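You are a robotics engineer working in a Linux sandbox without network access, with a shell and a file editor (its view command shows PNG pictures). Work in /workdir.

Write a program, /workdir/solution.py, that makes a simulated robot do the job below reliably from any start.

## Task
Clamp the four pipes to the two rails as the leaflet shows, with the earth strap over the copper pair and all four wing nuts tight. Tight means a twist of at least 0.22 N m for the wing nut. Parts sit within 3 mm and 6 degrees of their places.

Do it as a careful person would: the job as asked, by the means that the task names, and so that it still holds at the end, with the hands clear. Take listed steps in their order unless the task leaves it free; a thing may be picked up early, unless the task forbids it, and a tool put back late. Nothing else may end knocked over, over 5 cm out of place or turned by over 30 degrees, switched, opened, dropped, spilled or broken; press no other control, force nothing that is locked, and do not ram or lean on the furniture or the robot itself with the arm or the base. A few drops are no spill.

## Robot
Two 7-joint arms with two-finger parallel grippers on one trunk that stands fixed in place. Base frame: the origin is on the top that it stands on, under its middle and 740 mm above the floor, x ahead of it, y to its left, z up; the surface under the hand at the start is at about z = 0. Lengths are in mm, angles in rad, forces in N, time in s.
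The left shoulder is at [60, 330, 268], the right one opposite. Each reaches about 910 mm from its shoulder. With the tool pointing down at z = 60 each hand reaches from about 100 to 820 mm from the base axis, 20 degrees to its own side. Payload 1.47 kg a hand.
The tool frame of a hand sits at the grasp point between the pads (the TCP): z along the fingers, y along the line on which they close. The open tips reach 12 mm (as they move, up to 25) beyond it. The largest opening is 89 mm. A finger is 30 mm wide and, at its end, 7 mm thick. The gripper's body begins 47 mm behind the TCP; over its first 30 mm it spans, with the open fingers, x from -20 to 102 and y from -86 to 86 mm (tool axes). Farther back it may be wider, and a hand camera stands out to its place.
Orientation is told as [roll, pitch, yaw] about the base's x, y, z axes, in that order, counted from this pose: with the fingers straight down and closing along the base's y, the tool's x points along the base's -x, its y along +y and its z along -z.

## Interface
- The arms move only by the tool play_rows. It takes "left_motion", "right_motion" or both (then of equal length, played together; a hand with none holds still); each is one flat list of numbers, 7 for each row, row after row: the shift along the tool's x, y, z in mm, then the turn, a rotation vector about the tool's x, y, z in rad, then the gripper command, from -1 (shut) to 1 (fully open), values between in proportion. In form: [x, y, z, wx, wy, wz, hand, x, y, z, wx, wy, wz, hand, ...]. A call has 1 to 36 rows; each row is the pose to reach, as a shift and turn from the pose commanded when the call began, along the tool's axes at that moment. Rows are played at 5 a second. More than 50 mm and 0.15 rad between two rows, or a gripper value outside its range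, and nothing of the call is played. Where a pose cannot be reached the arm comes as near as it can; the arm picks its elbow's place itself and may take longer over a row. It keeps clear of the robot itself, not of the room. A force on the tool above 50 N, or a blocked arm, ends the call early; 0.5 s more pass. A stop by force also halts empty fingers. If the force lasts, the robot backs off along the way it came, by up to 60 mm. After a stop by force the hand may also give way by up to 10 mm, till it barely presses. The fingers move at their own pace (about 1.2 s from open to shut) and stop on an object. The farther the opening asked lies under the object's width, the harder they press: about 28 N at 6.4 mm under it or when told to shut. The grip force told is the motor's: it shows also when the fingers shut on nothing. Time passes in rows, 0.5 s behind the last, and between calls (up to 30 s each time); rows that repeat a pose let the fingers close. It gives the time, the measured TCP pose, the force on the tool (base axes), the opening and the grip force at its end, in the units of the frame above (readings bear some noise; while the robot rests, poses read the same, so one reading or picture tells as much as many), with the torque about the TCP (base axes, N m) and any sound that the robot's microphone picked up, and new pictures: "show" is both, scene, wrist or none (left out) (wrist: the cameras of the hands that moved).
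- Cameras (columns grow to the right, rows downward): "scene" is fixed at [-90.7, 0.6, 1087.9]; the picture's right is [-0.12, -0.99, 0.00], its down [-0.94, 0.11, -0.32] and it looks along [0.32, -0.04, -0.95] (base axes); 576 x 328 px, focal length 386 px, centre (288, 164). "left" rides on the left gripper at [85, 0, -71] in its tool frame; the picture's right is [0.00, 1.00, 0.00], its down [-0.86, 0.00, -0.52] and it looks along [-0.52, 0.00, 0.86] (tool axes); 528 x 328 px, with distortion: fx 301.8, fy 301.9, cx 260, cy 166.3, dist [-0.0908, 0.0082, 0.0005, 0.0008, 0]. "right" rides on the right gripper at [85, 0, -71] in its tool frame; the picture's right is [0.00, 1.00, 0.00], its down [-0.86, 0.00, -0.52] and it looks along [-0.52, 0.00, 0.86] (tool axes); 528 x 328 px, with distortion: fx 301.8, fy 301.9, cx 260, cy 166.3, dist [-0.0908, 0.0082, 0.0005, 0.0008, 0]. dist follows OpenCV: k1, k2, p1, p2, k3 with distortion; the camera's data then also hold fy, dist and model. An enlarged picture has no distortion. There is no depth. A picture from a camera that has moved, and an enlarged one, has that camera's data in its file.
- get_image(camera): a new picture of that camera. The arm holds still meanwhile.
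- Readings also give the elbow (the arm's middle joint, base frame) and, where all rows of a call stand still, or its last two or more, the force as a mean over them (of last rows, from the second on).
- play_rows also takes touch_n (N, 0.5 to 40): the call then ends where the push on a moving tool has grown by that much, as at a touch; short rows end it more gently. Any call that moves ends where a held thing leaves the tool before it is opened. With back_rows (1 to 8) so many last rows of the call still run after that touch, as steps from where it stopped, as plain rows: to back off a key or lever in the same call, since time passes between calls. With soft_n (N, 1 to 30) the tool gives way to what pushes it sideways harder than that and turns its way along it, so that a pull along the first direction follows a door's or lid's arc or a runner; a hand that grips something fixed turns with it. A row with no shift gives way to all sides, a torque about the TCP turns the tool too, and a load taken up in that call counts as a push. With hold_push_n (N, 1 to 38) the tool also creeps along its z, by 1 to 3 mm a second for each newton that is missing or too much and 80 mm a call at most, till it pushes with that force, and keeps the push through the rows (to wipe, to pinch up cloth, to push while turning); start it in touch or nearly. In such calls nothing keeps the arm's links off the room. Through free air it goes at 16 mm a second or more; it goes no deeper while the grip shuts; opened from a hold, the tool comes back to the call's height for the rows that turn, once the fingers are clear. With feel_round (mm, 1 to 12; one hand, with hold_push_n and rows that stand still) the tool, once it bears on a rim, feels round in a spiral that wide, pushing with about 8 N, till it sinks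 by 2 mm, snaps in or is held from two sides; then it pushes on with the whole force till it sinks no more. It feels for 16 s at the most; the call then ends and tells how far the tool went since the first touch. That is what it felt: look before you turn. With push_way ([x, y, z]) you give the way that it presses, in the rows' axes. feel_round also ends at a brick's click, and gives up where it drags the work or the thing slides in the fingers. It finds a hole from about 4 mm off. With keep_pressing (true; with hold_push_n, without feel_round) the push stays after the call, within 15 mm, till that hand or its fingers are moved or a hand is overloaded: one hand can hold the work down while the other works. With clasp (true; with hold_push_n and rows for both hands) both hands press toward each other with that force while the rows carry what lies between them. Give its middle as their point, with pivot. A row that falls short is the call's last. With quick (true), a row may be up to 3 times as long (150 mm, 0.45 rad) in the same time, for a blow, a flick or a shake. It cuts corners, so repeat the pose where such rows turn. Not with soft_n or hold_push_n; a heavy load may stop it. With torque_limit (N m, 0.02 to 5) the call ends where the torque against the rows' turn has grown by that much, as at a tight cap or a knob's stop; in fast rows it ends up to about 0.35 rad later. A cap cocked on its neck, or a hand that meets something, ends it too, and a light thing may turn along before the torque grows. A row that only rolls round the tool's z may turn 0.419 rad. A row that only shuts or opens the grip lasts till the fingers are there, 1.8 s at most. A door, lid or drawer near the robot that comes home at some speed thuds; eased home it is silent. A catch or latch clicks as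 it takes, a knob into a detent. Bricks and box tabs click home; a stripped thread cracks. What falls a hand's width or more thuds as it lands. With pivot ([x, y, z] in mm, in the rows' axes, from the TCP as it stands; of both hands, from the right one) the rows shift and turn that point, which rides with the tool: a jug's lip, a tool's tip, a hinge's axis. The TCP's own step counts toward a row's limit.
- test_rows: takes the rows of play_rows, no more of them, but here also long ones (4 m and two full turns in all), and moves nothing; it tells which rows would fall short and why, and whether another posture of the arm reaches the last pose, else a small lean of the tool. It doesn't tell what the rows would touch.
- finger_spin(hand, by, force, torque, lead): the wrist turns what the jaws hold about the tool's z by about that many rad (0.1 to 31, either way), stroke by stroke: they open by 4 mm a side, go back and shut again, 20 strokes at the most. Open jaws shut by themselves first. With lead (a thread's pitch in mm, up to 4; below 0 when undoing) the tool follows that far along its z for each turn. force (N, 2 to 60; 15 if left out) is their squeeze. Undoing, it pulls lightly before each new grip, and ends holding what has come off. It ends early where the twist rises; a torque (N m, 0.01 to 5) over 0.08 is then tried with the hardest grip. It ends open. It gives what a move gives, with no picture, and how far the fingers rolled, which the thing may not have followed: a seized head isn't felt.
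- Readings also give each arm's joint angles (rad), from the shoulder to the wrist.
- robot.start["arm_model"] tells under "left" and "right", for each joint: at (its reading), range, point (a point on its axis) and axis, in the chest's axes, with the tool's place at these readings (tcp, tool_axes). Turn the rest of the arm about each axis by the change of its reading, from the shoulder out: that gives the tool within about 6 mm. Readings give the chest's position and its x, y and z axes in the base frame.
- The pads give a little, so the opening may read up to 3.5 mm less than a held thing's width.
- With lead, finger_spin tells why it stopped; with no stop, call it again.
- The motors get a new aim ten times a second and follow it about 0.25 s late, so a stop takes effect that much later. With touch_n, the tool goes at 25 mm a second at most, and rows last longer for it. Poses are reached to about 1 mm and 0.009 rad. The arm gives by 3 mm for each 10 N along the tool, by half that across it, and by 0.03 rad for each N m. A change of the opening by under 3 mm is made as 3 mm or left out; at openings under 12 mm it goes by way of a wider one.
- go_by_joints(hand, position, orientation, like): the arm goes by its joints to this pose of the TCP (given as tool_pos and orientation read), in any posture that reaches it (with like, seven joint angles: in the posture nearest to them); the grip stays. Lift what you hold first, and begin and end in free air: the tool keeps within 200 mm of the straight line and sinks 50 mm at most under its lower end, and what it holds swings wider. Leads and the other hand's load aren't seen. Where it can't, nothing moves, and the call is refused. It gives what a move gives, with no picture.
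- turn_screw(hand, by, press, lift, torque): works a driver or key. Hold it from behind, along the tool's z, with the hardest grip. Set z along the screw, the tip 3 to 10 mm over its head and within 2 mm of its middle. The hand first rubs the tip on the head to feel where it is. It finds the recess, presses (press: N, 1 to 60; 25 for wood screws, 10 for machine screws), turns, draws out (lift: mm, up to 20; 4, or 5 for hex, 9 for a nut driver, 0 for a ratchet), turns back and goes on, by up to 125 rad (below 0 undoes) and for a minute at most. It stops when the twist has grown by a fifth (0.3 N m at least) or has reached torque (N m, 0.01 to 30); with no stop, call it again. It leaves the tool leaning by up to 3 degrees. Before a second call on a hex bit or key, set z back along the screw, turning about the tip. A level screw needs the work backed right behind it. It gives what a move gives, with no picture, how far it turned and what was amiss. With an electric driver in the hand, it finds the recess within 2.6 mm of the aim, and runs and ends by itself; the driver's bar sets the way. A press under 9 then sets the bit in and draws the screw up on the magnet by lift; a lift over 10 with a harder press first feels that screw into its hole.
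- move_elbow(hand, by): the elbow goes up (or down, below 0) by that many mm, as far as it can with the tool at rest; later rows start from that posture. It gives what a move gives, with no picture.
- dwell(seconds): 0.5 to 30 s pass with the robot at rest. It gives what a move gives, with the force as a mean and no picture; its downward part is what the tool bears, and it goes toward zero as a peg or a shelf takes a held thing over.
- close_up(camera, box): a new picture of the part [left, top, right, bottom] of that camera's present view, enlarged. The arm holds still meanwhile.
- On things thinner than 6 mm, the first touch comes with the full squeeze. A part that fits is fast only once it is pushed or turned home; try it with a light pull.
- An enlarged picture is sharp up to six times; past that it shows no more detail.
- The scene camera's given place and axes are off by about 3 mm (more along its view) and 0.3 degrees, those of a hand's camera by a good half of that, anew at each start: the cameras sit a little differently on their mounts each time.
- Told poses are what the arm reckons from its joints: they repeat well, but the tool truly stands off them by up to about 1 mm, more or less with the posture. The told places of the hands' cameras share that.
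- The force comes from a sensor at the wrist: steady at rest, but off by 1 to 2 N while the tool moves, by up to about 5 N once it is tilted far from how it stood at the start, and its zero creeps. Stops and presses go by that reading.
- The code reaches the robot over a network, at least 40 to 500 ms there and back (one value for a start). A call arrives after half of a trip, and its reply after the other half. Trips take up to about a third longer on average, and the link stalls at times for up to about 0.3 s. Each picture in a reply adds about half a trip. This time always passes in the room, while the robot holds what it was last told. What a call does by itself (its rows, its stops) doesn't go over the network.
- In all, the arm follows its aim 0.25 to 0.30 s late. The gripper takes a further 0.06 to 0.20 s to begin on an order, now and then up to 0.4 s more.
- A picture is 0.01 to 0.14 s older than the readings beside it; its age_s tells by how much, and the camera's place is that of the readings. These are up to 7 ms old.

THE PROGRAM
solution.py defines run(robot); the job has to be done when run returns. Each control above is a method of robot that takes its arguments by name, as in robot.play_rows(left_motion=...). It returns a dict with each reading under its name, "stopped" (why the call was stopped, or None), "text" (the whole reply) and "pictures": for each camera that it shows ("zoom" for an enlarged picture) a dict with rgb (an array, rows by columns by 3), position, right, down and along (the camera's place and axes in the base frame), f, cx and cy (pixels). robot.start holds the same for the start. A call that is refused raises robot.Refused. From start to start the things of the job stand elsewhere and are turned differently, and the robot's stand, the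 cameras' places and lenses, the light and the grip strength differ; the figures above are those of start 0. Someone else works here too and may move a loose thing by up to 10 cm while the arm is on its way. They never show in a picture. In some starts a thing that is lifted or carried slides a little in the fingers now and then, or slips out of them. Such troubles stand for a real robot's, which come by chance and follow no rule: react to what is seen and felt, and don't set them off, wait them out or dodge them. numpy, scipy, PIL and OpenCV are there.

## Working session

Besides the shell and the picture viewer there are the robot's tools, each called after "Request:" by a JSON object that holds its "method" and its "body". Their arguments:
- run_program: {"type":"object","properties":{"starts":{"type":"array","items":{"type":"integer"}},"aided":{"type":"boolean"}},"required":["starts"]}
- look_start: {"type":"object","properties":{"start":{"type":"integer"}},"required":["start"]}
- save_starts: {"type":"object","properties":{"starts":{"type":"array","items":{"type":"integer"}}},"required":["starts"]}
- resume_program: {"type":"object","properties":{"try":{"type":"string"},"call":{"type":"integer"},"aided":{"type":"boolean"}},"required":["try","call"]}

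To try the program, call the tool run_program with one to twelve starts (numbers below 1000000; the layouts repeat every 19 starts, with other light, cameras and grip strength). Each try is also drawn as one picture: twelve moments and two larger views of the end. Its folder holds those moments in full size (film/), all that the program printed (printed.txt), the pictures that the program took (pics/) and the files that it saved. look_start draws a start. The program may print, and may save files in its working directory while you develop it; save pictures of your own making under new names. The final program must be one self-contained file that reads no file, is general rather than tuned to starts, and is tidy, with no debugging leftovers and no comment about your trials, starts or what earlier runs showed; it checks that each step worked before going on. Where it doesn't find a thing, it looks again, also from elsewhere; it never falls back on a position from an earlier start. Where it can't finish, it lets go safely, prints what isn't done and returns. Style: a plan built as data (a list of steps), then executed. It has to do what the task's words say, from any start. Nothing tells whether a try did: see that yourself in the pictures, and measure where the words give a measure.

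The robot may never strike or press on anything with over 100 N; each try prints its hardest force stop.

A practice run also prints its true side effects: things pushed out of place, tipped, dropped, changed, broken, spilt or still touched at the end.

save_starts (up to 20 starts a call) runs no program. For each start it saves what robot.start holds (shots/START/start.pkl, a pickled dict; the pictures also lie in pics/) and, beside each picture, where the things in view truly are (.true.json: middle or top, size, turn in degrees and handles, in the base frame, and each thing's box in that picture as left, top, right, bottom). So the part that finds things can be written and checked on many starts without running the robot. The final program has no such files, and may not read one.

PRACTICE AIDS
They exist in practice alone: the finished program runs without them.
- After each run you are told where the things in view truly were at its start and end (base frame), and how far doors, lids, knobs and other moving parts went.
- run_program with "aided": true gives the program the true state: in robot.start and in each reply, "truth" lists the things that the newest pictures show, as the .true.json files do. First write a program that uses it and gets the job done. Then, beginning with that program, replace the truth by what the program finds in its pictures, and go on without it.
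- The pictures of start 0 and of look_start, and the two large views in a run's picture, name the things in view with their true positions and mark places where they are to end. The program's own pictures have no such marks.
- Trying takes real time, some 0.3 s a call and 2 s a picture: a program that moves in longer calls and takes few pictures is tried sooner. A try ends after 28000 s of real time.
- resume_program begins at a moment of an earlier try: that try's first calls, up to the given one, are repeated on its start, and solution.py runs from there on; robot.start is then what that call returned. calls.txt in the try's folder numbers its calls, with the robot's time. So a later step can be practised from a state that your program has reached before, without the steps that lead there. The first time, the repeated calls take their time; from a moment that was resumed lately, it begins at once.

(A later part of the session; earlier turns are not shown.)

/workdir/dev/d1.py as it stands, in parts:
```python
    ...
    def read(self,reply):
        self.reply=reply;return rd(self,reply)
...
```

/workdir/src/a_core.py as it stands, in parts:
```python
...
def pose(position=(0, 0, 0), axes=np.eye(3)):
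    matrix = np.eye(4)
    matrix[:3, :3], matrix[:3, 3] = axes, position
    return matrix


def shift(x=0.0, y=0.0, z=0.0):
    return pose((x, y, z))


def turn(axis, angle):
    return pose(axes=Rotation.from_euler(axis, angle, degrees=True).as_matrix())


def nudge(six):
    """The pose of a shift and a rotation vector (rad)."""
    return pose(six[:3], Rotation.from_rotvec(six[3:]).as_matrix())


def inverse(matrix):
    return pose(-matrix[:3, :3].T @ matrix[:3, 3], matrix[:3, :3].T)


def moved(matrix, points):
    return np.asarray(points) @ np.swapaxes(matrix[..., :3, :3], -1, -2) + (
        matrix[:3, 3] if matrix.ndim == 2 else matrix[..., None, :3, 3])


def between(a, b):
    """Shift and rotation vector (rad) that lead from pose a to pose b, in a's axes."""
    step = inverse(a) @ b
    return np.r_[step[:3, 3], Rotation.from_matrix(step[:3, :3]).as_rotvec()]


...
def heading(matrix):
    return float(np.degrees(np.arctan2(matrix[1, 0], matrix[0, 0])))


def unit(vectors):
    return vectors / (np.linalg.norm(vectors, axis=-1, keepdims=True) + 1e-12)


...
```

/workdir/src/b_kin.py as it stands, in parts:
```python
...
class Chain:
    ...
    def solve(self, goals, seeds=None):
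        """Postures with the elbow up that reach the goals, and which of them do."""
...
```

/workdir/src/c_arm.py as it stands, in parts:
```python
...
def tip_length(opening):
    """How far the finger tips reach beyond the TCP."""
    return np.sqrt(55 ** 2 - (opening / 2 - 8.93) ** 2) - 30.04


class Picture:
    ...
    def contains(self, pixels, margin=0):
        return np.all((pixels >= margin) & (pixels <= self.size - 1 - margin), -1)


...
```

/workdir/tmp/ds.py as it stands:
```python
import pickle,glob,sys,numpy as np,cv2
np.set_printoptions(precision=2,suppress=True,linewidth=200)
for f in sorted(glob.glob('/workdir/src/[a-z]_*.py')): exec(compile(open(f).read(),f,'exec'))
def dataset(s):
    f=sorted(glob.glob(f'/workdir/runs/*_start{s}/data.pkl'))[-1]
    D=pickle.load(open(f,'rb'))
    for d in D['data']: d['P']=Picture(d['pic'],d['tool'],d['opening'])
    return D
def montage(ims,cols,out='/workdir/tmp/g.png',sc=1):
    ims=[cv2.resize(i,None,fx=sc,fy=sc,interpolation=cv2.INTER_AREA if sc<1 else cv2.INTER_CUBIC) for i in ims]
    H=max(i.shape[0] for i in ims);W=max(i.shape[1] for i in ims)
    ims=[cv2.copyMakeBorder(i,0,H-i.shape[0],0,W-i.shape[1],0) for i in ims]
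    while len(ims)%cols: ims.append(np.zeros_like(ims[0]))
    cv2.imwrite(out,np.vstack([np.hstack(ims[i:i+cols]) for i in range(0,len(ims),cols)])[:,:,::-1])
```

View /workdir/tmp/g.png

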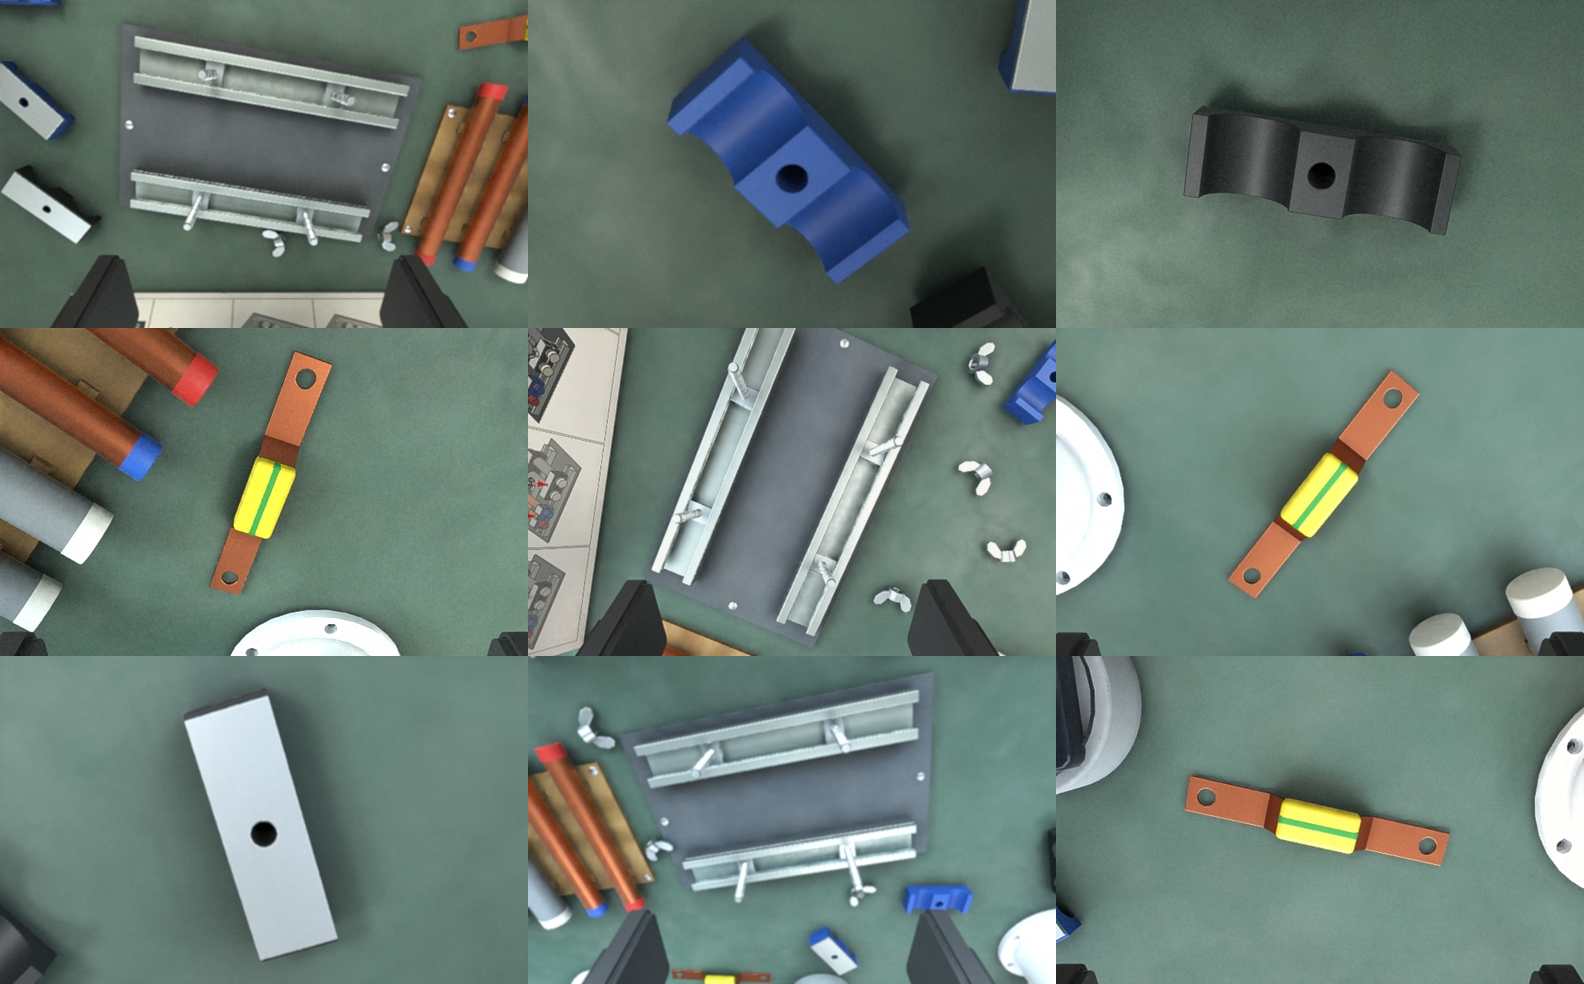

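```bash
cd /workdir && cat > src/d_shapes.py <<'E'
# ---------------------------------------------------------------------------------------------
# Shapes of the things
# ---------------------------------------------------------------------------------------------

MAT, BLUE, DARK, METAL, COPPER, YELLOW, RED, OTHER = range(8)


@dataclass
class Solid:
    faces: list
    paint: int
    outlined: bool = True


def loft(rings, paint, outlined=True):
    """The closed body through equally long rings of corners."""
    rings = np.array(rings, float)
    faces = [rings[0][::-1], rings[-1]]
    for low, high in zip(rings, rings[1:]):
        faces += [np.array([low[i - 1], low[i], high[i], high[i - 1]]) for i in range(len(low))]
    if sum(face[0] @ area_vector(face) for face in faces) < 0:
        faces = [face[::-1] for face in faces]
    return Solid(faces, paint, outlined)


def area_vector(face):
    return np.cross(face, np.roll(face, -1, 0)).sum(0) / 2


def prism(outline, width, paint):
    """An outline in x and z, drawn out along y."""
    return loft([[(x, y, z) for x, z in outline] for y in (-width / 2, width / 2)], paint)


def rectangle(xs, ys, z):
    return np.array([(xs[0], ys[0], z), (xs[1], ys[0], z), (xs[1], ys[1], z), (xs[0], ys[1], z)], float)


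def block(xs, ys, zs, paint, outlined=True):
    return loft([rectangle(xs, ys, z) for z in zs], paint, outlined)


def circle(radius, x, y, z):
    angles = np.arange(24) * np.pi / 12
    return np.c_[x + radius * np.cos(angles), y + radius * np.sin(angles), np.full(24, z)]


def lathe(profile, paint, place=np.eye(4)):
    return loft([moved(place, circle(radius, 0, 0, z)) for radius, z in profile], paint)


def mark(outline):
    """A flat outline on a face, such as the rim of a hole."""
    return Solid([outline], OTHER)


def span(half, middle=0.0):
    return middle - half, middle + half


class Shape:
    """Faces of a body, and points along every edge that can show in a picture."""

    def __init__(self, solids, spacing):
        bodies = [solid for solid in solids if len(solid.faces) > 1]
        faces = [face for solid in bodies for face in solid.faces]
        self.paints = np.array([solid.paint for solid in bodies for _ in solid.faces])
        self.corners = np.concatenate(faces)
        self.cuts = np.cumsum([0] + [len(face) for face in faces])
        self.normals = unit(np.array([area_vector(face) for face in faces]))
        self.middles = np.array([face.mean(0) for face in faces])
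        self.low, self.high = self.corners.min(0), self.corners.max(0)
        self.middle, self.radius = (self.low + self.high) / 2, np.linalg.norm(self.high - self.low) / 2
        samples = [sample for solid in solids if solid.outlined for sample in self.edge_samples(solid, spacing)]
        self.points, self.tangents, self.sides, self.sharp, self.weights = map(np.array, zip(*samples))

    @staticmethod
    def edge_samples(solid, spacing):
        owners = {}
        for face in solid.faces:
            for start, end in zip(face, np.roll(face, -1, 0)):
                owners[(*start, *end)] = unit(area_vector(face))
        for key, first in owners.items():
            start, end, twin = np.array(key[:3]), np.array(key[3:]), key[3:] + key[:3]
            second = owners.get(twin, first)
            sharp = twin not in owners or first @ second < 0.8
            if (twin in owners and twin < key) or not (sharp or np.cross(first, second) @ (end - start) > 0):
                continue
            length = np.linalg.norm(end - start)
            count = int(np.ceil(length / spacing))
            for i in range(count):
                yield start + (end - start) * (i + 0.5) / count, unit(end - start), (first, second), sharp, length / count

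    def facing(self, eyes):
        """Which edge points show from eyes (in the shape's axes), if nothing lies in between."""
        front = np.einsum('nsk,...nk->...ns', self.sides, eyes[..., None, :] - self.points) > 0
        return (front[..., 0] ^ front[..., 1]) | (self.sharp & front[..., 0])

    def draw(self, picture, place):
        """The number of the face at each pixel, or -1."""
        eye = moved(inverse(place), picture.eye)
        corners = moved(place, self.corners)
        pixels = np.round(np.clip(picture.pixels(corners), -4e4, 4e4) * 8).astype(np.int32)
        ahead = np.minimum.reduceat(picture.local(corners)[:, 2], self.cuts[:-1]) > 5
        front = np.flatnonzero(ahead & (((eye - self.middles) * self.normals).sum(1) > 0))
        canvas = np.full(picture.size[::-1], -1, np.int32)
        for i in front[np.argsort(-np.linalg.norm(self.middles[front] - eye, axis=1))]:
            cv2.fillPoly(canvas, [pixels[self.cuts[i]:self.cuts[i + 1]]], int(i), shift=3)
        return canvas

    def hides(self, picture, place, points):
        """Which of the points lie behind the shape."""
        pixels = np.clip(np.round(picture.pixels(points)).astype(int), 0, picture.size - 1)
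        faces = self.draw(picture, place)[pixels[:, 1], pixels[:, 0]]
        return (faces >= 0) & (((moved(inverse(place), points) - self.middles[faces]) * self.normals[faces]).sum(1) < -0.4)


def grooved(length, offset, radius, back, land, axis):
    """Outline of a clamp half: a flat back, and two grooves whose axes lie beyond the lands."""
    reach = np.arccos(abs(axis - land) / radius)
    arcs = [(side * offset - radius * np.sin(a), axis + np.sign(back - axis) * radius * np.cos(a))
            for side in (1, -1) for a in np.linspace(-reach, reach, 9)]
    return [(-length / 2, back), (length / 2, back), (length / 2, land), *arcs, (-length / 2, land)]


def saddle_shape(length, height, offset, radius, paint):
    return Shape([prism(grooved(length, offset, radius, 0, height, height + 1), 30, paint),
                  mark(circle(4.8, 0, 0, height)), mark(circle(4.8, 0, 0, 0)[::-1])], 2.5)


def top_shape(length, height, offset, radius, paint):
    return Shape([prism(grooved(length, offset, radius, height - 2, 0, -1), 30, paint),
                  block(span(length / 2 - 2), span(14.8), (height - 2, height), METAL),
                  mark(circle(4.8, 0, 0, height)), mark(circle(4.8, 0, 0, 0)[::-1])], 2.5)


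def nut_shape():
    wing = [(7.9, 2.5), (14, 5), (19.4, 13), (19.4, 18), (16, 21), (11.3, 19), (6.3, 10)]
    return Shape([lathe([(8.25, 0), (6.5, 10)], METAL), prism(wing, 4, METAL),
                  prism([(-x, z) for x, z in wing], 4, METAL)], 1.2)


def strap_shape():
    legs = [prism([(s * 76, 0), (s * 76, 2), (s * 30, 2), (s * 22, 14), (s * 21, 13), (s * 29, 0)], 20.5, COPPER)
            for s in (1, -1)]
    sleeve = loft([rectangle(span(22.5 - inset), span(11 - inset), z) for inset, z in
                   ((1.5, 10), (0, 11.5), (0, 17), (0.9, 19.1), (3, 20))], YELLOW)
    return Shape([*legs, sleeve, mark(circle(5.15, 65, 0, 2)), mark(circle(5.15, -65, 0, 2))], 2.5)


def pipe_shape(radius, paint, cap):
    along = turn('y', 90)
    return Shape([lathe([(radius, -87), (radius, 87)], paint, along),
                  *(lathe([(radius + 0.7, s * 87), (radius + 0.7, s * 100)], cap, along) for s in (1, -1))], 4)


RAILS, RAIL_TOP = (-65, 65), 21
SMALL_STUD, LARGE_STUD = (62.5, 79), (-56, 87)


def stud_shape(tip):
    return [lathe([(4, RAIL_TOP), (4, tip)], METAL)]


def plate_shape():
    solids = [block(span(95), span(150), (0, 3), OTHER)]
    for x in RAILS:
        for lip in (x - 15.85, x + 15.85):
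            solids += [block(span(4.65, lip), span(130), (3, RAIL_TOP), METAL, outlined=False),
                       mark(rectangle(span(4.65, lip), span(130), RAIL_TOP))]
        solids.append(block(span(11.2, x), span(130), (3, 5), METAL, outlined=False))
        solids += [lathe([(4, RAIL_TOP - 2), (4, tip)], METAL, shift(x, y)) for y, tip in (SMALL_STUD, LARGE_STUD)]
    solids += [mark(circle(4, 0, y, 4)) for y in span(140)]
    return Shape(solids, 4)


E
cat > src/e_vision.py <<'E'
# ---------------------------------------------------------------------------------------------
# Seeing: colours, edges, and fitting shapes to pictures
# ---------------------------------------------------------------------------------------------


def sample(image, pixels):
    flat = pixels.reshape(-1, pixels.shape[-2], 2).astype(np.float32)
    values = cv2.remap(image, flat, None, cv2.INTER_LINEAR, borderMode=cv2.BORDER_CONSTANT)
    return values.reshape(pixels.shape[:-1] + image.shape[2:])


def edge_tensor(picture):
    """Products of the slopes across and down, summed over brightness and two colour differences."""
    if not hasattr(picture, 'tensor'):
        red, green, blue = np.moveaxis(np.sqrt(picture.rgb.astype(np.float32) + 8) * 20, 2, 0)
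        layers = np.dstack([cv2.GaussianBlur((red + green + blue) / 3, (0, 0), 0.8),
                            cv2.GaussianBlur(np.dstack([1.6 * (red - green), 1.2 * (blue - green)]), (0, 0), 1.2)])
        across, down = (cv2.Scharr(layers, cv2.CV_32F, *order) / 32 for order in ((1, 0), (0, 1)))
        picture.tensor = np.dstack([(across ** 2).sum(2), (across * down).sum(2), (down ** 2).sum(2)])
        picture.grain = max(0.6, float(np.sqrt(np.quantile(picture.tensor[..., 0] + picture.tensor[..., 2], 0.3))))
    return picture.tensor


def edge_strength(tensor, normals):
    """The slope along the normals, less what speaks for an edge that runs another way."""
    x, y = normals[..., 0], normals[..., 1]
    along = tensor[..., 0] * x * x + 2 * tensor[..., 1] * x * y + tensor[..., 2] * y * y
    return np.sqrt(np.maximum(along, 0)) - 0.7 * np.sqrt(np.maximum(tensor[..., 0] + tensor[..., 2] - along, 0))


def image_normals(picture, points, tangents):
    along = unit(picture.pixels(points + 0.2 * tangents) - picture.pixels(points))
    return np.stack([-along[..., 1], along[..., 0]], -1)


def fingers_shape(opening):
    tip = tip_length(opening)
    return Shape([loft([rectangle(span(16), (side * (opening / 2 - 0.3), side * (opening / 2 + thick)), z)
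                        for thick, z in ((8, tip + 0.7), (16, tip - 45), (45, tip - 46), (45, -60))], DARK)
                  for side in (1, -1)], 100)


def outline(picture, shape, place, others=()):
    """The shape's edge points that show in the picture: places, tangents and weights."""
    keep = shape.facing(moved(inverse(place), picture.eye))
    points, tangents = moved(place, shape.points[keep]), shape.tangents[keep] @ place[:3, :3].T
    shown = picture.contains(picture.pixels(points), 3)
    if not hasattr(picture, 'fingers'):
        picture.fingers = fingers_shape(picture.opening)
    for blocker, where in ((shape, place), (picture.fingers, picture.tool), *others):
        shown &= ~blocker.hides(picture, where, points)
    seen_length = np.linalg.norm(np.cross(tangents, unit(points - picture.eye)), axis=1)
    return points[shown], tangents[shown], (shape.weights[keep] * seen_length)[shown]


def match_edges(picture, points, tangents, reach):
    """For each point: the way (mm) to the best edge within reach, its trust, and the direction of that way."""
    normals, pixels = image_normals(picture, points, tangents), picture.pixels(points)
    local = picture.local(points)
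    scale = picture.focal / local[:, 2]
    radius = max(2.0, reach * float(np.median(scale)))
    steps = np.arange(-np.ceil(radius) - 1, np.ceil(radius) + 2)
    tensor = sample(edge_tensor(picture), pixels[:, None] + steps[:, None] * normals[:, None])
    strength = edge_strength(tensor, normals[:, None])
    before, at, after = strength[:, :-2], strength[:, 1:-1], strength[:, 2:]
    trust = np.where((at >= before) & (at > after), np.maximum(at - picture.grain, 0), 0)
    trust = trust / (trust + 2.5 * picture.grain)
    best = np.argmax(trust * np.exp(-0.7 * (steps[1:-1] / radius) ** 2), 1)
    rows = np.arange(len(points))
    before, at, after = before[rows, best], at[rows, best], after[rows, best]
    fine = np.clip(0.5 * (after - before) / (2 * at - before - after + 1e-6), -0.5, 0.5)
    ways = np.c_[normals, -(normals * local[:, :2]).sum(1) / local[:, 2]] @ picture.camera[:3, :3].T
    return (steps[1:-1][best] + fine) / scale, trust[rows, best], ways, radius / scale


def fit(pictures, shape, place, slack, reach=4.0, axes=np.eye(3), others=()):
    """Move the shape onto the pictures' edges; slack tells how far it may shift (mm) and turn (degrees) in these axes.

    Gives the pose and the share of its outline that edges bear out.
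    """
    stiffness = np.diag(1 / np.r_[slack[:3], np.radians(slack[3:])] ** 2)
    frame, state, start, support = pose(moved(place, shape.middle), axes), np.zeros(6), place, 0.0
    for reach in np.geomspace(reach, 0.4, 7):
        matrix, vector, borne, whole = stiffness.copy(), -stiffness @ state, 0.0, 1e-9
        for picture in pictures:
            points, tangents, weights = outline(picture, shape, place, others)
            if len(points) < 8:
                continue
            gaps, trust, ways, window = match_edges(picture, points, tangents, reach)
            levers = points - moved(place, shape.middle)
            jacobian = np.c_[ways @ axes, np.cross(levers, ways) @ axes]
            votes = weights * trust / (1 + (2.5 * gaps / window) ** 2)
            borne, whole = borne + (weights * np.minimum(1, 2 * trust) * (np.abs(gaps) < 0.75 * window)).sum(), whole + weights.sum()
            matrix += jacobian.T @ (jacobian * (votes / window ** 2)[:, None])
            vector += jacobian.T @ (gaps * votes / window ** 2)
        state, support = state + np.linalg.solve(matrix, vector), borne / whole
        place = frame @ nudge(state) @ inverse(frame) @ start
    return place, support


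E
cat >> tmp/ds.py <<'E'
def overlay(P,shape,place,im=None,col=(255,0,255),sc=1,others=()):
    im=cv2.resize(P.rgb,None,fx=sc,fy=sc,interpolation=cv2.INTER_CUBIC) if im is None else im
    pts,_,_=outline(P,shape,place,others)
    for u,v in (P.pixels(pts)+.5)*sc-.5: cv2.circle(im,(int(u*8),int(v*8)),6,col,-1,cv2.LINE_AA,3)
    return im
def label(im,t,y=14): cv2.putText(im,t,(4,y),0,.5,(255,255,0),1,cv2.LINE_AA);return im
SH={'small clamp saddle':saddle_shape(76,22,21,11.3,BLUE),'large clamp saddle':saddle_shape(96,27,26,16.3,DARK),'small clamp top':top_shape(76,21,21,11.3,BLUE),'large clamp top':top_shape(96,26,26,16.3,DARK),'wing nut':nut_shape(),'earth strap':strap_shape()}
def truepose(t):
    sh=SH[t['name']]
    return shift(*t['centre'])@turn('z',t['yaw'])@turn('x',t['tilt'])@shift(*-sh.middle)
E
python3 - <<'E'
exec(open('/workdir/tmp/ds.py').read())
import time
ims=[];n={}
for s in (0,2,3,4,5,7,8):
    for d in dataset(s)['data']:
        if 'thing' in d and d['thing']['name'] in SH:
            t=d['thing'];T0=truepose(t);t0=time.time()
            T,sc=fit([d['P']],SH[t['name']],T0,(10,10,2,2,2,10))
            e=between(T0,T)
            if n.get(t['name'],0)<(2 if s%2==0 else 0)+(2 if 'nut' in t['name'] and s>3 else 0):
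                n[t['name']]=n.get(t['name'],0)+1;ims.append(label(overlay(d['P'],SH[t['name']],T),f'{s} {sc:.2f}'))
            if s<4: print(s,t['name'],moved(T,SH[t['name']].middle)-t['centre'],np.degrees(e[3:]),round(sc,2),round(time.time()-t0,2),round(d['P'].grain,1))
montage(ims[:12],3)
E
```

```text
0 small clamp saddle [-0.01 -0.81 -3.49] [1.72 1.29 0.1 ] 0.92 0.03 0.7
0 small clamp top [ 0.57  0.88 -0.92] [-0.24 -0.95 -0.02] 1.0 0.03 0.6
0 wing nut [-0.41  0.89 -2.18] [-0.49  0.38  1.27] 0.87 0.03 0.7
0 wing nut [ 0.59  1.25 -1.12] [0.71 0.08 0.15] 0.69 0.03 0.6
0 wing nut [-0.23  1.18 -1.31] [-0.19  0.24 -0.86] 0.76 0.03 0.7
0 wing nut [ 1.03  0.82 -0.76] [-1.25 -0.12  1.75] 0.8 0.03 0.6
0 small clamp top [ 1.07  0.96 -0.07] [-0.17 -1.05  0.51] 1.0 0.03 1.1
0 large clamp saddle [-0.28 -0.31 -0.77] [ 1.07 -0.2  -0.11] 0.9 0.03 1.1
0 large clamp saddle [ 1.06  0.88 -0.79] [-0.12 -0.01  0.32] 0.96 0.03 1.1
0 earth strap [ 0.18  1.39 -1.05] [ 0.75  0.71 -0.28] 0.87 0.03 1.1
2 small clamp saddle [ 0.95 -0.41 -0.36] [ 1.64 -0.96 -0.29] 0.92 0.03 0.6
2 earth strap [-0.38  0.34  0.82] [-0.74 -0.38  0.21] 0.92 0.03 0.6
2 small clamp saddle [ 1.2  -1.19 -1.26] [-1.77  0.11  0.36] 0.98 0.03 0.6
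2 small clamp top [ 1.05 -1.73 -1.2 ] [-0.48 -0.01  0.31] 1.0 0.03 0.6
2 large clamp top [-0.24 -1.95  1.1 ] [ 1.49 -1.69 -0.05] 0.89 0.03 0.6
2 wing nut [ 1.65 -1.31 -1.93] [-0.91 -0.09 -0.7 ] 0.66 0.03 0.6
2 wing nut [ 1.25 -0.77 -1.53] [ 0.5 -0.6  0. ] 0.77 0.03 0.6
2 wing nut [ 0.35  1.23 -0.07] [ 1.03  0.36 -0.12] 0.64 0.03 0.6
3 small clamp saddle [ 1.62  0.53 -1.41] [1.2  0.16 0.07] 0.95 0.02 0.6
3 wing nut [-1.32 -1.28  0.63] [-0.2   0.27  0.94] 0.78 0.02 0.6
3 wing nut [-0.11 -1.74 -1.65] [ 0.01 -0.46  0.36] 0.78 0.03 0.6
3 wing nut [-1.62 -0.67 -1.03] [-0.04  0.71 -0.05] 0.69 0.03 0.6
3 small clamp saddle [-1.57 -1.15 -2.24] [-0.11 -0.57  0.07] 0.99 0.03 0.8
3 earth strap [ 0.94 -1.06 -1.6 ] [-0.77  0.08 -0.09] 0.97 0.03 0.7
```

View /workdir/tmp/g.png

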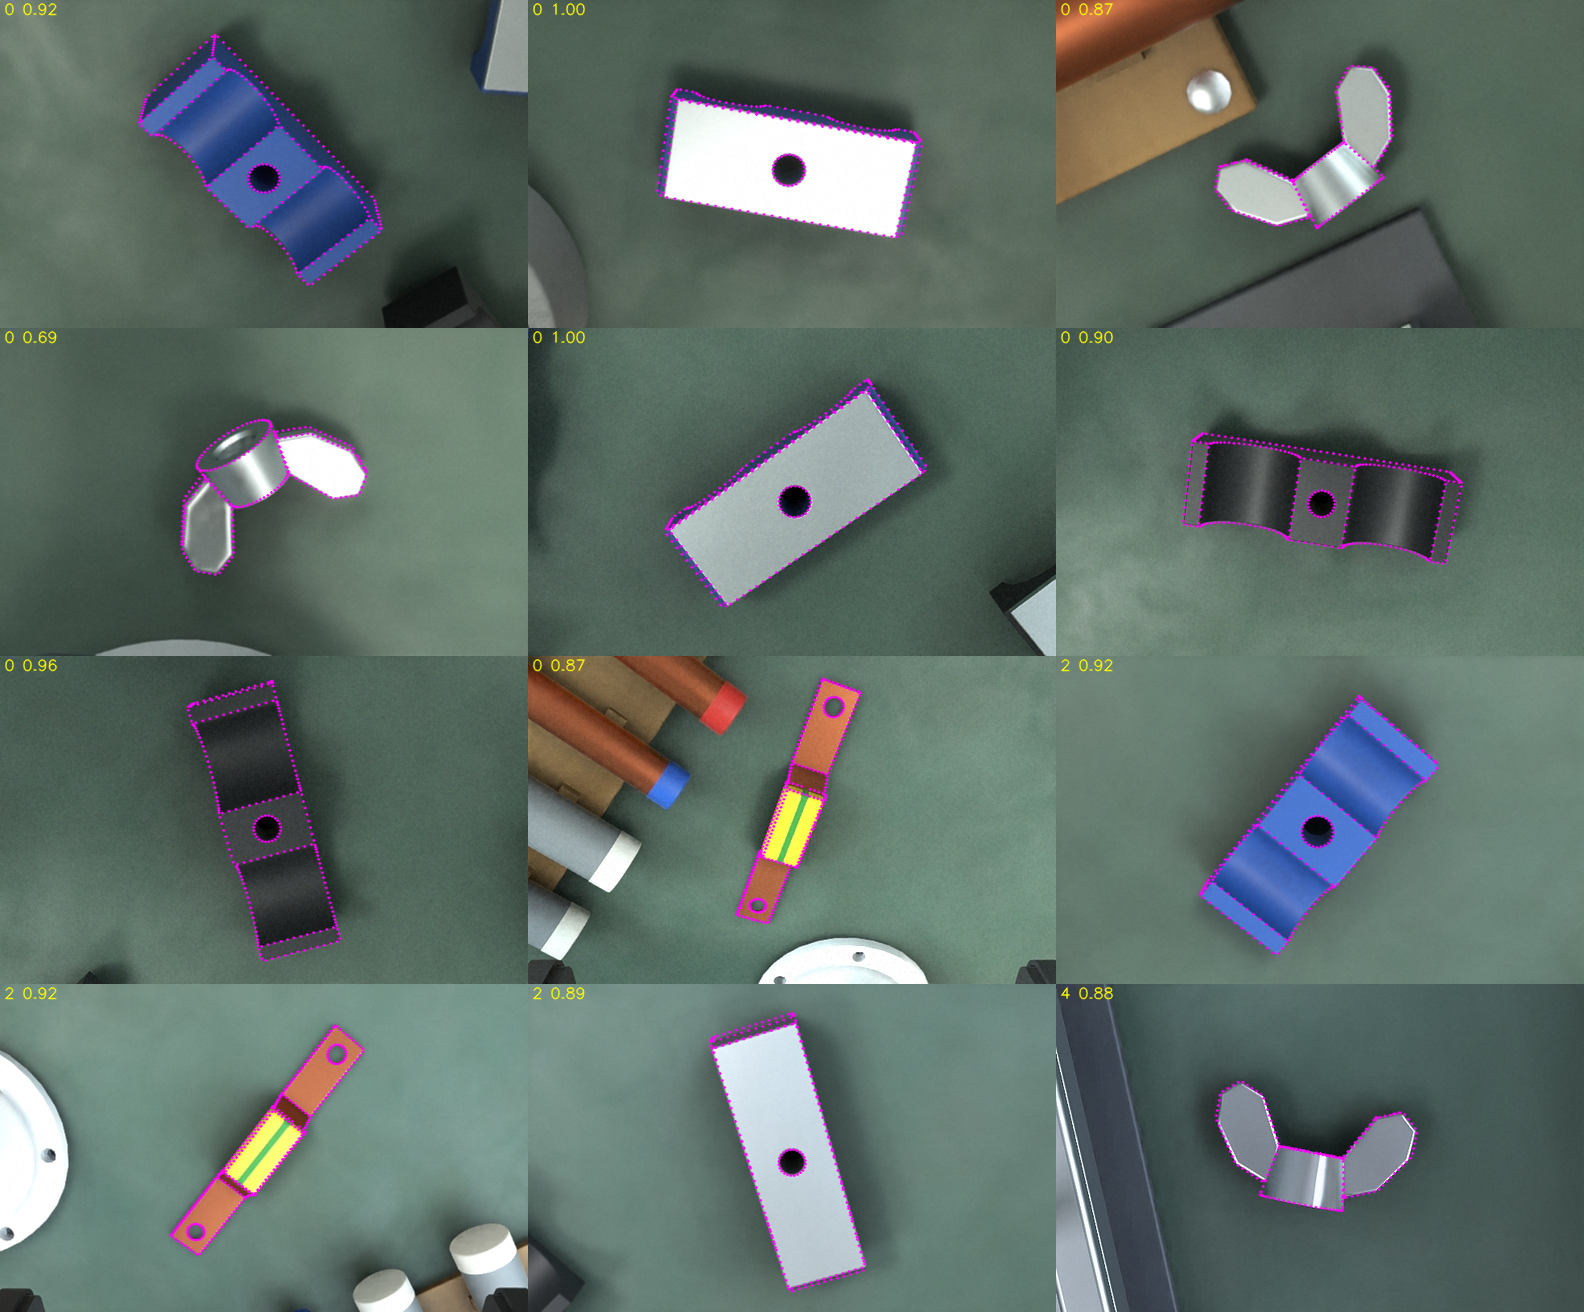

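```bash
cd /workdir && python3 - <<'E'
s=open('src/e_vision.py').read()
i=s.index('def match_edges(')
s=s[:i]+'''@dataclass
class Matches:
    """For each outline point: the gap (mm) to the best edge near it, that gap's direction, and its weight."""
    points: np.ndarray
    gaps: np.ndarray
    ways: np.ndarray
    votes: np.ndarray
    borne: float
    length: float

    def slopes(self, frame):
        """How the gaps close as the points shift along and turn about the frame's axes."""
        return np.c_[self.ways @ frame[:3, :3], np.cross(self.points - frame[:3, 3], self.ways) @ frame[:3, :3]]


def match_edges(picture, shape, place, reach, others=()):
    points, tangents, weights = outline(picture, shape, place, others)
    if len(points) < 6:
        return Matches(np.zeros((0, 3)), np.zeros(0), np.zeros((0, 3)), np.zeros(0), 0.0, 0.0)
    normals, pixels, local = image_normals(picture, points, tangents), picture.pixels(points), picture.local(points)
    scale = picture.focal / local[:, 2]
    radius = max(2.0, reach * float(np.median(scale)))
    steps = np.arange(-np.ceil(radius) - 1, np.ceil(radius) + 2)
    tensor = sample(edge_tensor(picture), pixels[:, None] + steps[:, None] * normals[:, None])
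    strength = edge_strength(tensor, normals[:, None])
    before, at, after = strength[:, :-2], strength[:, 1:-1], strength[:, 2:]
    trust = np.where((at >= before) & (at > after), np.maximum(at - picture.grain, 0), 0)
    trust = trust / (trust + 2.5 * picture.grain)
    best = np.arange(len(points)), np.argmax(trust * np.exp(-0.7 * (steps[1:-1] / radius) ** 2), 1)
    bend = 2 * at[best] - before[best] - after[best] + 1e-6
    gaps = steps[1:-1][best[1]] + np.clip(0.5 * (after[best] - before[best]) / bend, -0.5, 0.5)
    ways = np.c_[normals, -(normals * local[:, :2]).sum(1) / local[:, 2]] @ picture.camera[:3, :3].T
    votes = weights * trust[best] / (1 + (2.5 * gaps / radius) ** 2) * (scale / radius) ** 2
    borne = weights * np.minimum(1, 2 * trust[best]) * (np.abs(gaps) < 0.75 * radius)
    return Matches(points, gaps / scale, ways, votes, borne.sum(), weights.sum())


def stiffness(slack):
    return 1 / np.r_[slack[:3], np.radians(slack[3:])] ** 2


def improve(state, springs, slopes, matches):
    """One least-squares step for a state that springs pull toward zero."""
    slopes = np.concatenate(slopes)
    gaps, votes = np.concatenate([m.gaps for m in matches]), np.concatenate([m.votes for m in matches])
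    return state + np.linalg.solve(slopes.T @ (slopes * votes[:, None]) + np.diag(springs),
                                   slopes.T @ (gaps * votes) - springs * state)


def support(matches):
    return sum(m.borne for m in matches) / (sum(m.length for m in matches) + 1e-9)


def fit(pictures, shape, place, slack, reach=4.0, axes=np.eye(3), others=()):
    """Move the shape onto the pictures' edges; slack tells how far it may shift and turn in these axes.

    Gives the pose and the share of its outline that edges bear out.
    """
    frame, state, start = pose(moved(place, shape.middle), axes), np.zeros(6), place
    for window in np.geomspace(reach, 0.4, 7):
        matches = [match_edges(picture, shape, place, window, others) for picture in pictures]
        here = pose(moved(place, shape.middle), axes)
        state = improve(state, stiffness(slack), [m.slopes(here) for m in matches], matches)
        place = frame @ nudge(state) @ inverse(frame) @ start
    return place, support(matches)


def calibrate(pictures, shape, place):
    """How a camera sits on its mount, and the shape's pose, from pictures taken from several sides."""
    state, start = np.zeros(12), place
    springs = np.r_[stiffness((20, 20, 3, 0.1, 0.1, 5)), stiffness((0.5, 0.5, 0.5, 0.05, 0.05, 0.05))]
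    for window in np.geomspace(4, 0.5, 10):
        for picture in pictures:
            picture.camera = picture.told @ nudge(state[6:])
        matches = [match_edges(picture, shape, place, window) for picture in pictures]
        slopes = [np.c_[m.slopes(place), -m.slopes(picture.camera)] for m, picture in zip(matches, pictures)]
        state = improve(state, springs, slopes, matches)
        place = start @ nudge(state[:6])
    return nudge(state[6:]), place, support(matches)


'''
open('src/e_vision.py','w').write(s)
E
cat > tmp/t_cal.py <<'E'
exec(open('/workdir/tmp/ds.py').read())
PL=plate_shape();ims=[];out={}
for s in range(13):
    D=dataset(s);hot=[t for t in D['truth'] if t['name'].startswith('hot')][0]['centre']
    for side in('left','right'):
        ps=[d['P'] for d in D['data'] if d['tag'].startswith('cal') and d['side']==side]
        if len(ps)<3: continue
        T=shift(hot[0],hot[1]-213,0)
        M,T,sc=calibrate(ps,PL,T)
        res=[between(T,fit([p],PL,T,(5,5,5,.1,.1,1),1.5)[0])[:3] for p in ps]
        m=between(np.eye(4),M)
        print(s,side,len(ps),m[:3],np.degrees(m[3:]),'plate',T[:3,3]-[hot[0],hot[1],0],round(heading(T),2),round(sc,2),'res',np.abs(res).max(0))
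        out[s,side]=M,T
        if s in(2,5) : ims.append(overlay(ps[1],PL,T,sc=1.5))
montage(ims,2);pickle.dump(out,open('/workdir/tmp/cal.pkl','wb'))
E
python3 tmp/t_cal.py
```

```text
0 left 4 [-0.16  0.26 -0.85] [-0.04 -0.03 -0.01] plate [   0.09 -212.      3.14] 0.03 0.87 res [0.15 1.45 0.58]
0 right 4 [-0.19 -0.18  0.19] [-0.08  0.02  0.  ] plate [   1.06 -211.33    1.99] -0.01 0.87 res [0.03 1.45 0.56]
1 left 4 [-1.15  0.61 -0.47] [-0.05 -0.09 -0.02] plate [   0.29 -212.69    3.5 ] 0.09 0.9 res [0.03 0.79 0.56]
1 right 4 [ 0.55 -1.3  -2.05] [0.04 0.04 0.02] plate [  -0.58 -213.56    0.31] -0.19 0.93 res [0.24 0.41 0.8 ]
2 left 4 [ 0.06 -0.26  0.34] [-0.    0.02  0.01] plate [   0.68 -212.23    1.96] 0.07 0.91 res [0.14 1.01 0.51]
2 right 4 [ 0.46 -1.19 -0.46] [0.   0.01 0.  ] plate [   0.11 -213.06    0.34] 0.01 0.9 res [0.03 0.32 0.6 ]
3 left 4 [ 0.27 -0.85 -1.48] [ 0.06 -0.   -0.01] plate [   0.28 -213.02    2.49] 0.25 0.88 res [0.1  0.81 0.5 ]
3 right 4 [ 1.   -0.91 -0.56] [0.   0.03 0.  ] plate [  -0.23 -212.38    0.44] -0.1 0.93 res [0.03 0.34 0.4 ]
4 left 4 [ 1.09 -0.59 -2.08] [0.03 0.06 0.02] plate [   0.38 -212.66    1.45] -0.0 0.91 res [0.16 1.15 0.43]
4 right 4 [-1.09 -0.34 -1.29] [0.03 0.03 0.03] plate [   0.2  -213.02    0.01] 0.1 0.94 res [0.09 0.41 1.07]
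5 left 4 [-0.88  0.31 -0.86] [ 0.05 -0.07 -0.02] plate [   0.1  -213.75    4.07] 0.22 0.87 res [0.18 1.04 0.34]
5 right 4 [-1.37  1.01 -0.91] [-0.08 -0.06 -0.  ] plate [   0.74 -212.48    1.53] -0.18 0.89 res [0.09 0.49 0.96]
6 left 3 [ 1.12 -0.64 -0.99] [ 0.08 -0.01 -0.02] plate [   0.58 -213.88    2.24] 0.12 0.92 res [0.1  0.7  0.32]
6 right 4 [ 0.49 -0.31 -2.79] [0.01 0.07 0.02] plate [   0.73 -213.28    0.98] -0.09 0.92 res [0.13 0.57 0.74]
7 left 4 [-0.67  0.74 -1.54] [-0.01 -0.03 -0.01] plate [   0.08 -212.99    1.46] -0.04 0.92 res [0.18 1.43 0.45]
7 right 4 [ 0.7  -1.97 -0.68] [0.03 0.04 0.01] plate [   1.31 -213.37    1.41] -0.04 0.92 res [0.05 0.4  0.61]
8 left 4 [-1.97  1.15 -0.28] [ 0.01 -0.11 -0.02] plate [   0.3  -211.97    5.19] -0.16 0.88 res [0.11 0.62 0.37]
8 right 4 [-0.54  0.6  -1.33] [-0.09 -0.06 -0.02] plate [  -0.19 -212.76    0.61] -0.05 0.87 res [0.14 0.86 0.64]
9 left 4 [ 0.43 -1.05 -2.2 ] [ 0.1  -0.04 -0.01] plate [  -0.3  -212.32    1.48] -0.15 0.87 res [0.1  1.15 0.69]
9 right 4 [ 1.65 -1.68  1.93] [0.03 0.15 0.03] plate [   1.35 -212.76   -1.11] 0.14 0.9 res [0.22 0.49 0.73]
10 left 4 [-0.37  0.71  1.82] [ 0.01 -0.02 -0.01] plate [   0.81 -212.88    4.93] -0.13 0.88 res [0.14 0.52 0.24]
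10 right 4 [-0.17 -0.05 -2.99] [-0.02 -0.04  0.  ] plate [   0.42 -212.66    1.06] 0.07 0.9 res [0.2  0.29 0.25]
11 left 4 [-1.66 -0.13 -1.51] [-0.   -0.13 -0.02] plate [  -0.24 -211.7     2.76] 0.02 0.88 res [0.07 0.69 0.4 ]
11 right 4 [-0.03 -1.19  0.18] [-0.04 -0.03 -0.  ] plate [  -0.07 -213.44    1.39] -0.15 0.89 res [0.06 1.17 0.86]
12 left 4 [-0.06  0.65  0.49] [-0.03  0.02  0.01] plate [   1.18 -212.81    3.04] -0.09 0.94 res [0.14 0.66 0.42]
12 right 4 [ 0.03 -1.42 -0.22] [ 0.01 -0.02 -0.01] plate [   1.34 -212.29    1.06] 0.06 0.92 res [0.02 0.53 0.67]
```

View /workdir/tmp/g.png

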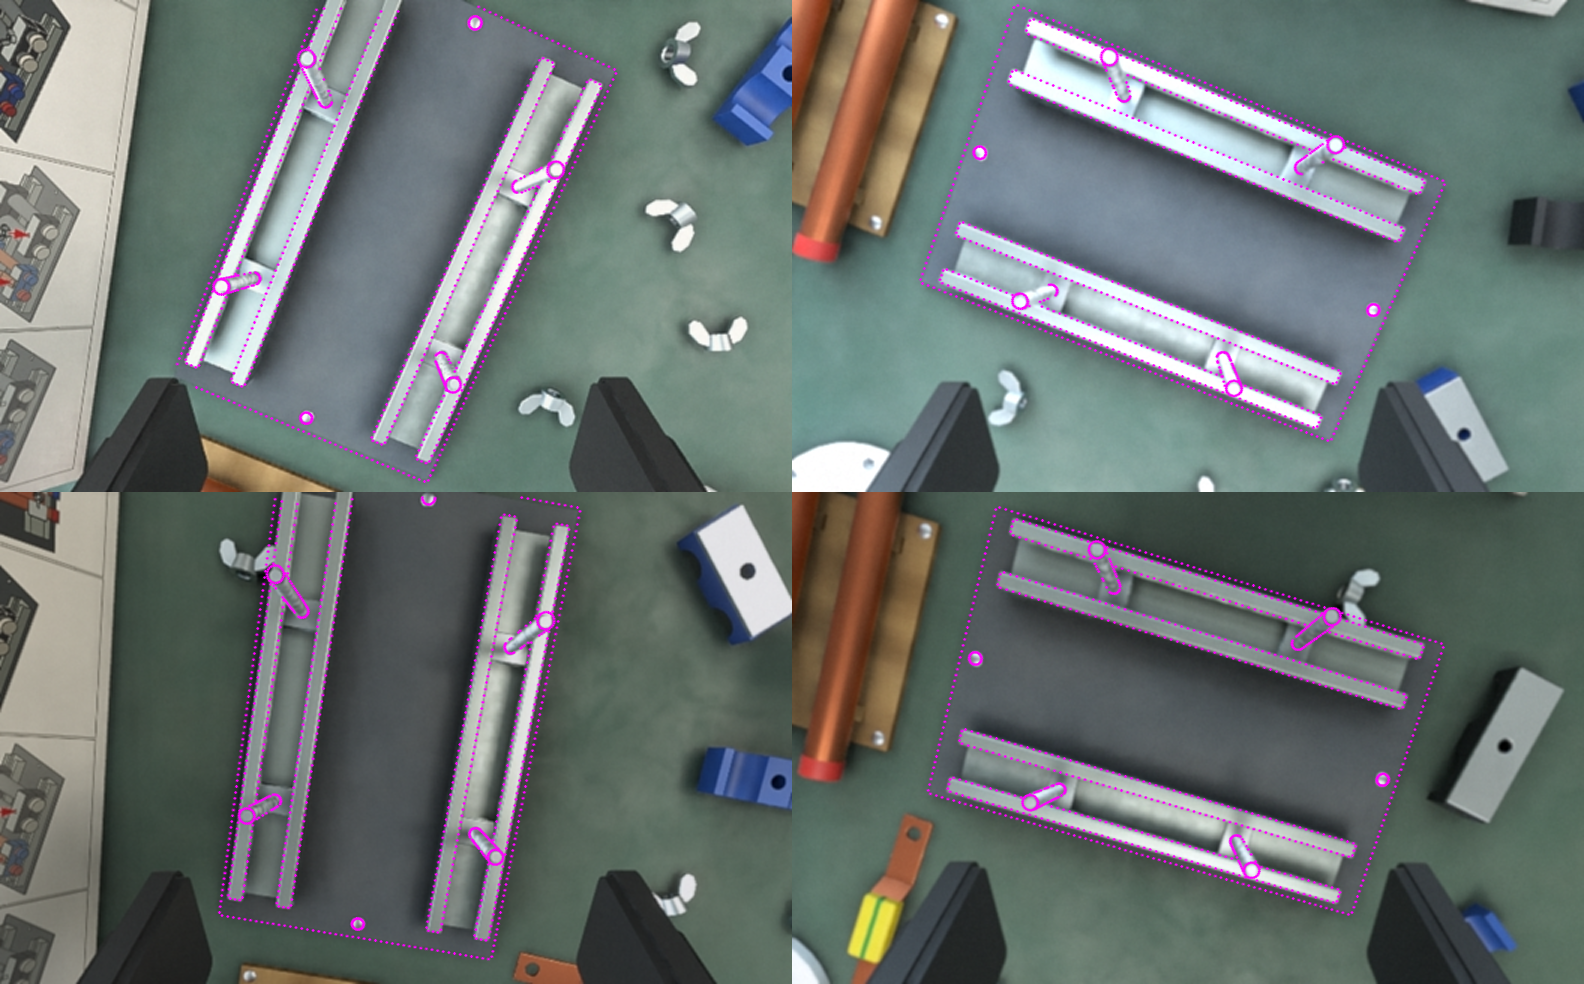

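```bash
cd /workdir && cat > tmp/t_cal2.py <<'E'
exec(open('/workdir/tmp/ds.py').read())
PL=plate_shape()
def cal(pictures,shape,place,zs,fs):
    state,start=np.zeros(13),place
    springs=np.r_[stiffness((20,20,zs,.05,.05,5)),stiffness((.3,.3,.3,.05,.05,.05))/10,1/fs**2]
    for p in pictures: p.f0=getattr(p,'f0',p.focal)
    for window in np.geomspace(4,.5,12):
        for p in pictures: p.camera=p.told@nudge(state[6:12]);p.focal=p.f0*(1+state[12])
        ms=[match_edges(p,shape,place,window) for p in pictures]
        sl=[np.c_[m.slopes(place),-m.slopes(p.camera),-(m.ways@p.camera[:3,2])*p.local(m.points)[:,2]] for m,p in zip(ms,pictures)]
        state=improve(state,springs,sl,ms);place=start@nudge(state[:6])
    return state,place,support(ms)
R={'left':[],'right':[]}
for s in range(13):
    D=dataset(s);hot=[t for t in D['truth'] if t['name'].startswith('hot')][0]['centre']
    for side in('left','right'):
        T=shift(hot[0],hot[1]-213,0)
        ps=[d['P'] for d in D['data'] if d['side']==side and (d['tag'].startswith('cal') or (d['tag'].startswith('surv') and len(outline(d['P'],PL,T)[0])>300))]
        st,T,sc=cal(ps,PL,T,5,.01)
        res=np.array([between(T,fit([p],PL,T,(5,5,5,.1,.1,1),1.5)[0])[:3] for p in ps])
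        print(s,side,len(ps),st[6:9],np.degrees(st[9:12]),'f%',round(st[12]*100,2),'plate',T[:3,3]-[hot[0],hot[1],0],round(heading(T),2),round(sc,2),'res',res.std(0))
        R[side].append(np.r_[st[6:9],np.degrees(st[9:12]),st[12]*100,T[:3,3]-[hot[0],hot[1],0]])
for k,v in R.items(): print(k,np.mean(v,0),np.std(v,0))
E
python3 tmp/t_cal2.py
```

```text
0 left 6 [ 0.12 -0.53 -0.04] [-0.3  -0.06 -0.14] f% -0.8 plate [   0.19 -212.17    4.92] 0.16 0.89 res [0.14 0.55 0.36]
0 right 6 [-0.52 -1.36  0.37] [-0.29  0.12 -0.28] f% -0.11 plate [   1.05 -211.3     2.06] 0.29 0.89 res [0.03 0.5  0.3 ]
1 left 8 [-0.69  0.49  0.37] [-0.11 -0.19  0.01] f% -0.43 plate [   0.34 -212.77    4.17] 0.06 0.92 res [0.05 0.29 0.41]
1 right 4 [ 0.81 -1.54  0.5 ] [-0.11  0.01  0.16] f% -1.71 plate [  -0.64 -213.5     3.22] -0.34 0.92 res [0.08 0.46 0.47]
2 left 8 [-0.32 -0.51  0.55] [-0.05  0.11 -0.11] f% -0.05 plate [   0.69 -212.33    2.03] 0.22 0.93 res [0.08 0.71 0.43]
2 right 4 [ 0.62 -1.62  1.38] [-0.11 -0.02  0.08] f% -0.93 plate [   0.1  -213.05    1.38] -0.06 0.9 res [0.02 0.25 0.35]
3 left 6 [ 0.76 -0.74 -0.1 ] [ 0.01 -0.09 -0.03] f% -0.74 plate [   0.35 -212.91    3.52] 0.24 0.9 res [0.09 0.33 0.55]
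3 right 6 [ 1.03 -2.   -0.81] [-0.21  0.08 -0.35] f% -0.08 plate [  -0.24 -212.25    0.91] 0.25 0.94 res [0.03 0.16 0.39]
4 left 8 [ 1.01 -0.67 -1.47] [-0.05  0.07  0.  ] f% -0.46 plate [   0.4  -212.78    2.38] 0.02 0.94 res [0.06 0.58 0.55]
4 right 4 [-1.54 -0.26  0.92] [-0.01  0.08  0.24] f% -1.22 plate [   0.16 -212.97    1.62] -0.08 0.93 res [0.06 0.19 0.49]
5 left 8 [-0.25  0.16 -0.36] [-0.04 -0.25  0.45] f% -0.45 plate [   0.15 -214.11    5.04] -0.29 0.91 res [0.08 0.46 0.42]
5 right 6 [-1.47  0.67 -0.16] [-0.18 -0.   -0.21] f% -0.64 plate [   0.71 -212.51    2.77] 0.03 0.9 res [0.1  0.25 0.51]
6 left 3 [1.74 0.72 0.71] [ 0.1  -0.08 -0.14] f% -1.43 plate [   0.8  -213.62    5.13] 0.2 0.93 res [0.03 0.12 0.08]
6 right 8 [ 0.01  0.32 -2.32] [0.09 0.14 0.02] f% -0.39 plate [   0.77 -213.42    2.05] -0.06 0.92 res [0.05 0.29 0.58]
7 left 8 [-1.57  0.76 -1.96] [-0.15  0.13 -0.01] f% -0.44 plate [   0.15 -213.39    3.39] -0.0 0.93 res [0.12 0.61 0.3 ]
7 right 6 [ 0.59 -2.81 -0.25] [-0.14  0.07 -0.05] f% -0.35 plate [   1.28 -213.37    2.05] 0.01 0.93 res [0.06 0.22 0.38]
8 left 6 [-1.81  1.61  0.5 ] [-0.   -0.08 -0.39] f% -0.61 plate [   0.36 -212.04    6.43] 0.22 0.89 res [0.12 0.22 0.24]
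8 right 8 [-0.27  0.21 -1.77] [-0.18 -0.1  -0.07] f% -0.12 plate [  -0.2  -212.73    1.54] 0.01 0.9 res [0.08 0.48 0.41]
9 left 8 [ 1.51 -1.09 -1.39] [ 0.   -0.21 -0.26] f% -0.64 plate [  -0.24 -212.74    2.98] 0.06 0.9 res [0.18 0.81 0.61]
9 right 4 [ 0.76 -2.29  2.03] [-0.02  0.28  0.02] f% 0.48 plate [   1.41 -212.69   -2.66] 0.18 0.9 res [0.1  0.21 0.51]
10 left 6 [-0.38  0.75  2.44] [ 0.06 -0.02 -0.01] f% 0.02 plate [   0.8  -213.      4.27] -0.12 0.9 res [0.13 0.37 0.26]
10 right 6 [-0.14 -0.77 -2.79] [-0.21 -0.05  0.09] f% -0.66 plate [   0.37 -212.52    2.98] -0.04 0.92 res [0.06 0.24 0.34]
11 left 8 [-1.57 -0.23 -1.05] [-0.06 -0.12 -0.25] f% -0.31 plate [  -0.2  -211.76    3.45] 0.26 0.9 res [0.06 0.59 0.49]
11 right 4 [ 0.2  -2.08  1.31] [-0.21 -0.07  0.02] f% -0.55 plate [  -0.08 -213.4     1.89] -0.19 0.89 res [0.03 0.53 0.5 ]
12 left 6 [-0.2  -0.14 -0.17] [-0.21  0.05 -0.02] f% 0.04 plate [   1.22 -213.06    3.67] -0.05 0.94 res [0.12 0.32 0.38]
12 right 8 [ 1.15 -1.39 -0.79] [ 0.03 -0.21  0.01] f% 0.25 plate [   1.4  -212.37    1.15] -0.02 0.94 res [0.05 0.32 0.51]
left [  -0.13    0.04   -0.15   -0.06   -0.06   -0.07   -0.48    0.39 -212.82    3.95] [1.1  0.75 1.11 0.11 0.12 0.19 0.38 0.39 0.63 1.17]
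right [   0.09   -1.15   -0.18   -0.12    0.02   -0.03   -0.46    0.47 -212.78    1.61] [0.84 1.05 1.42 0.11 0.12 0.16 0.57 0.66 0.59 1.4 ]
```

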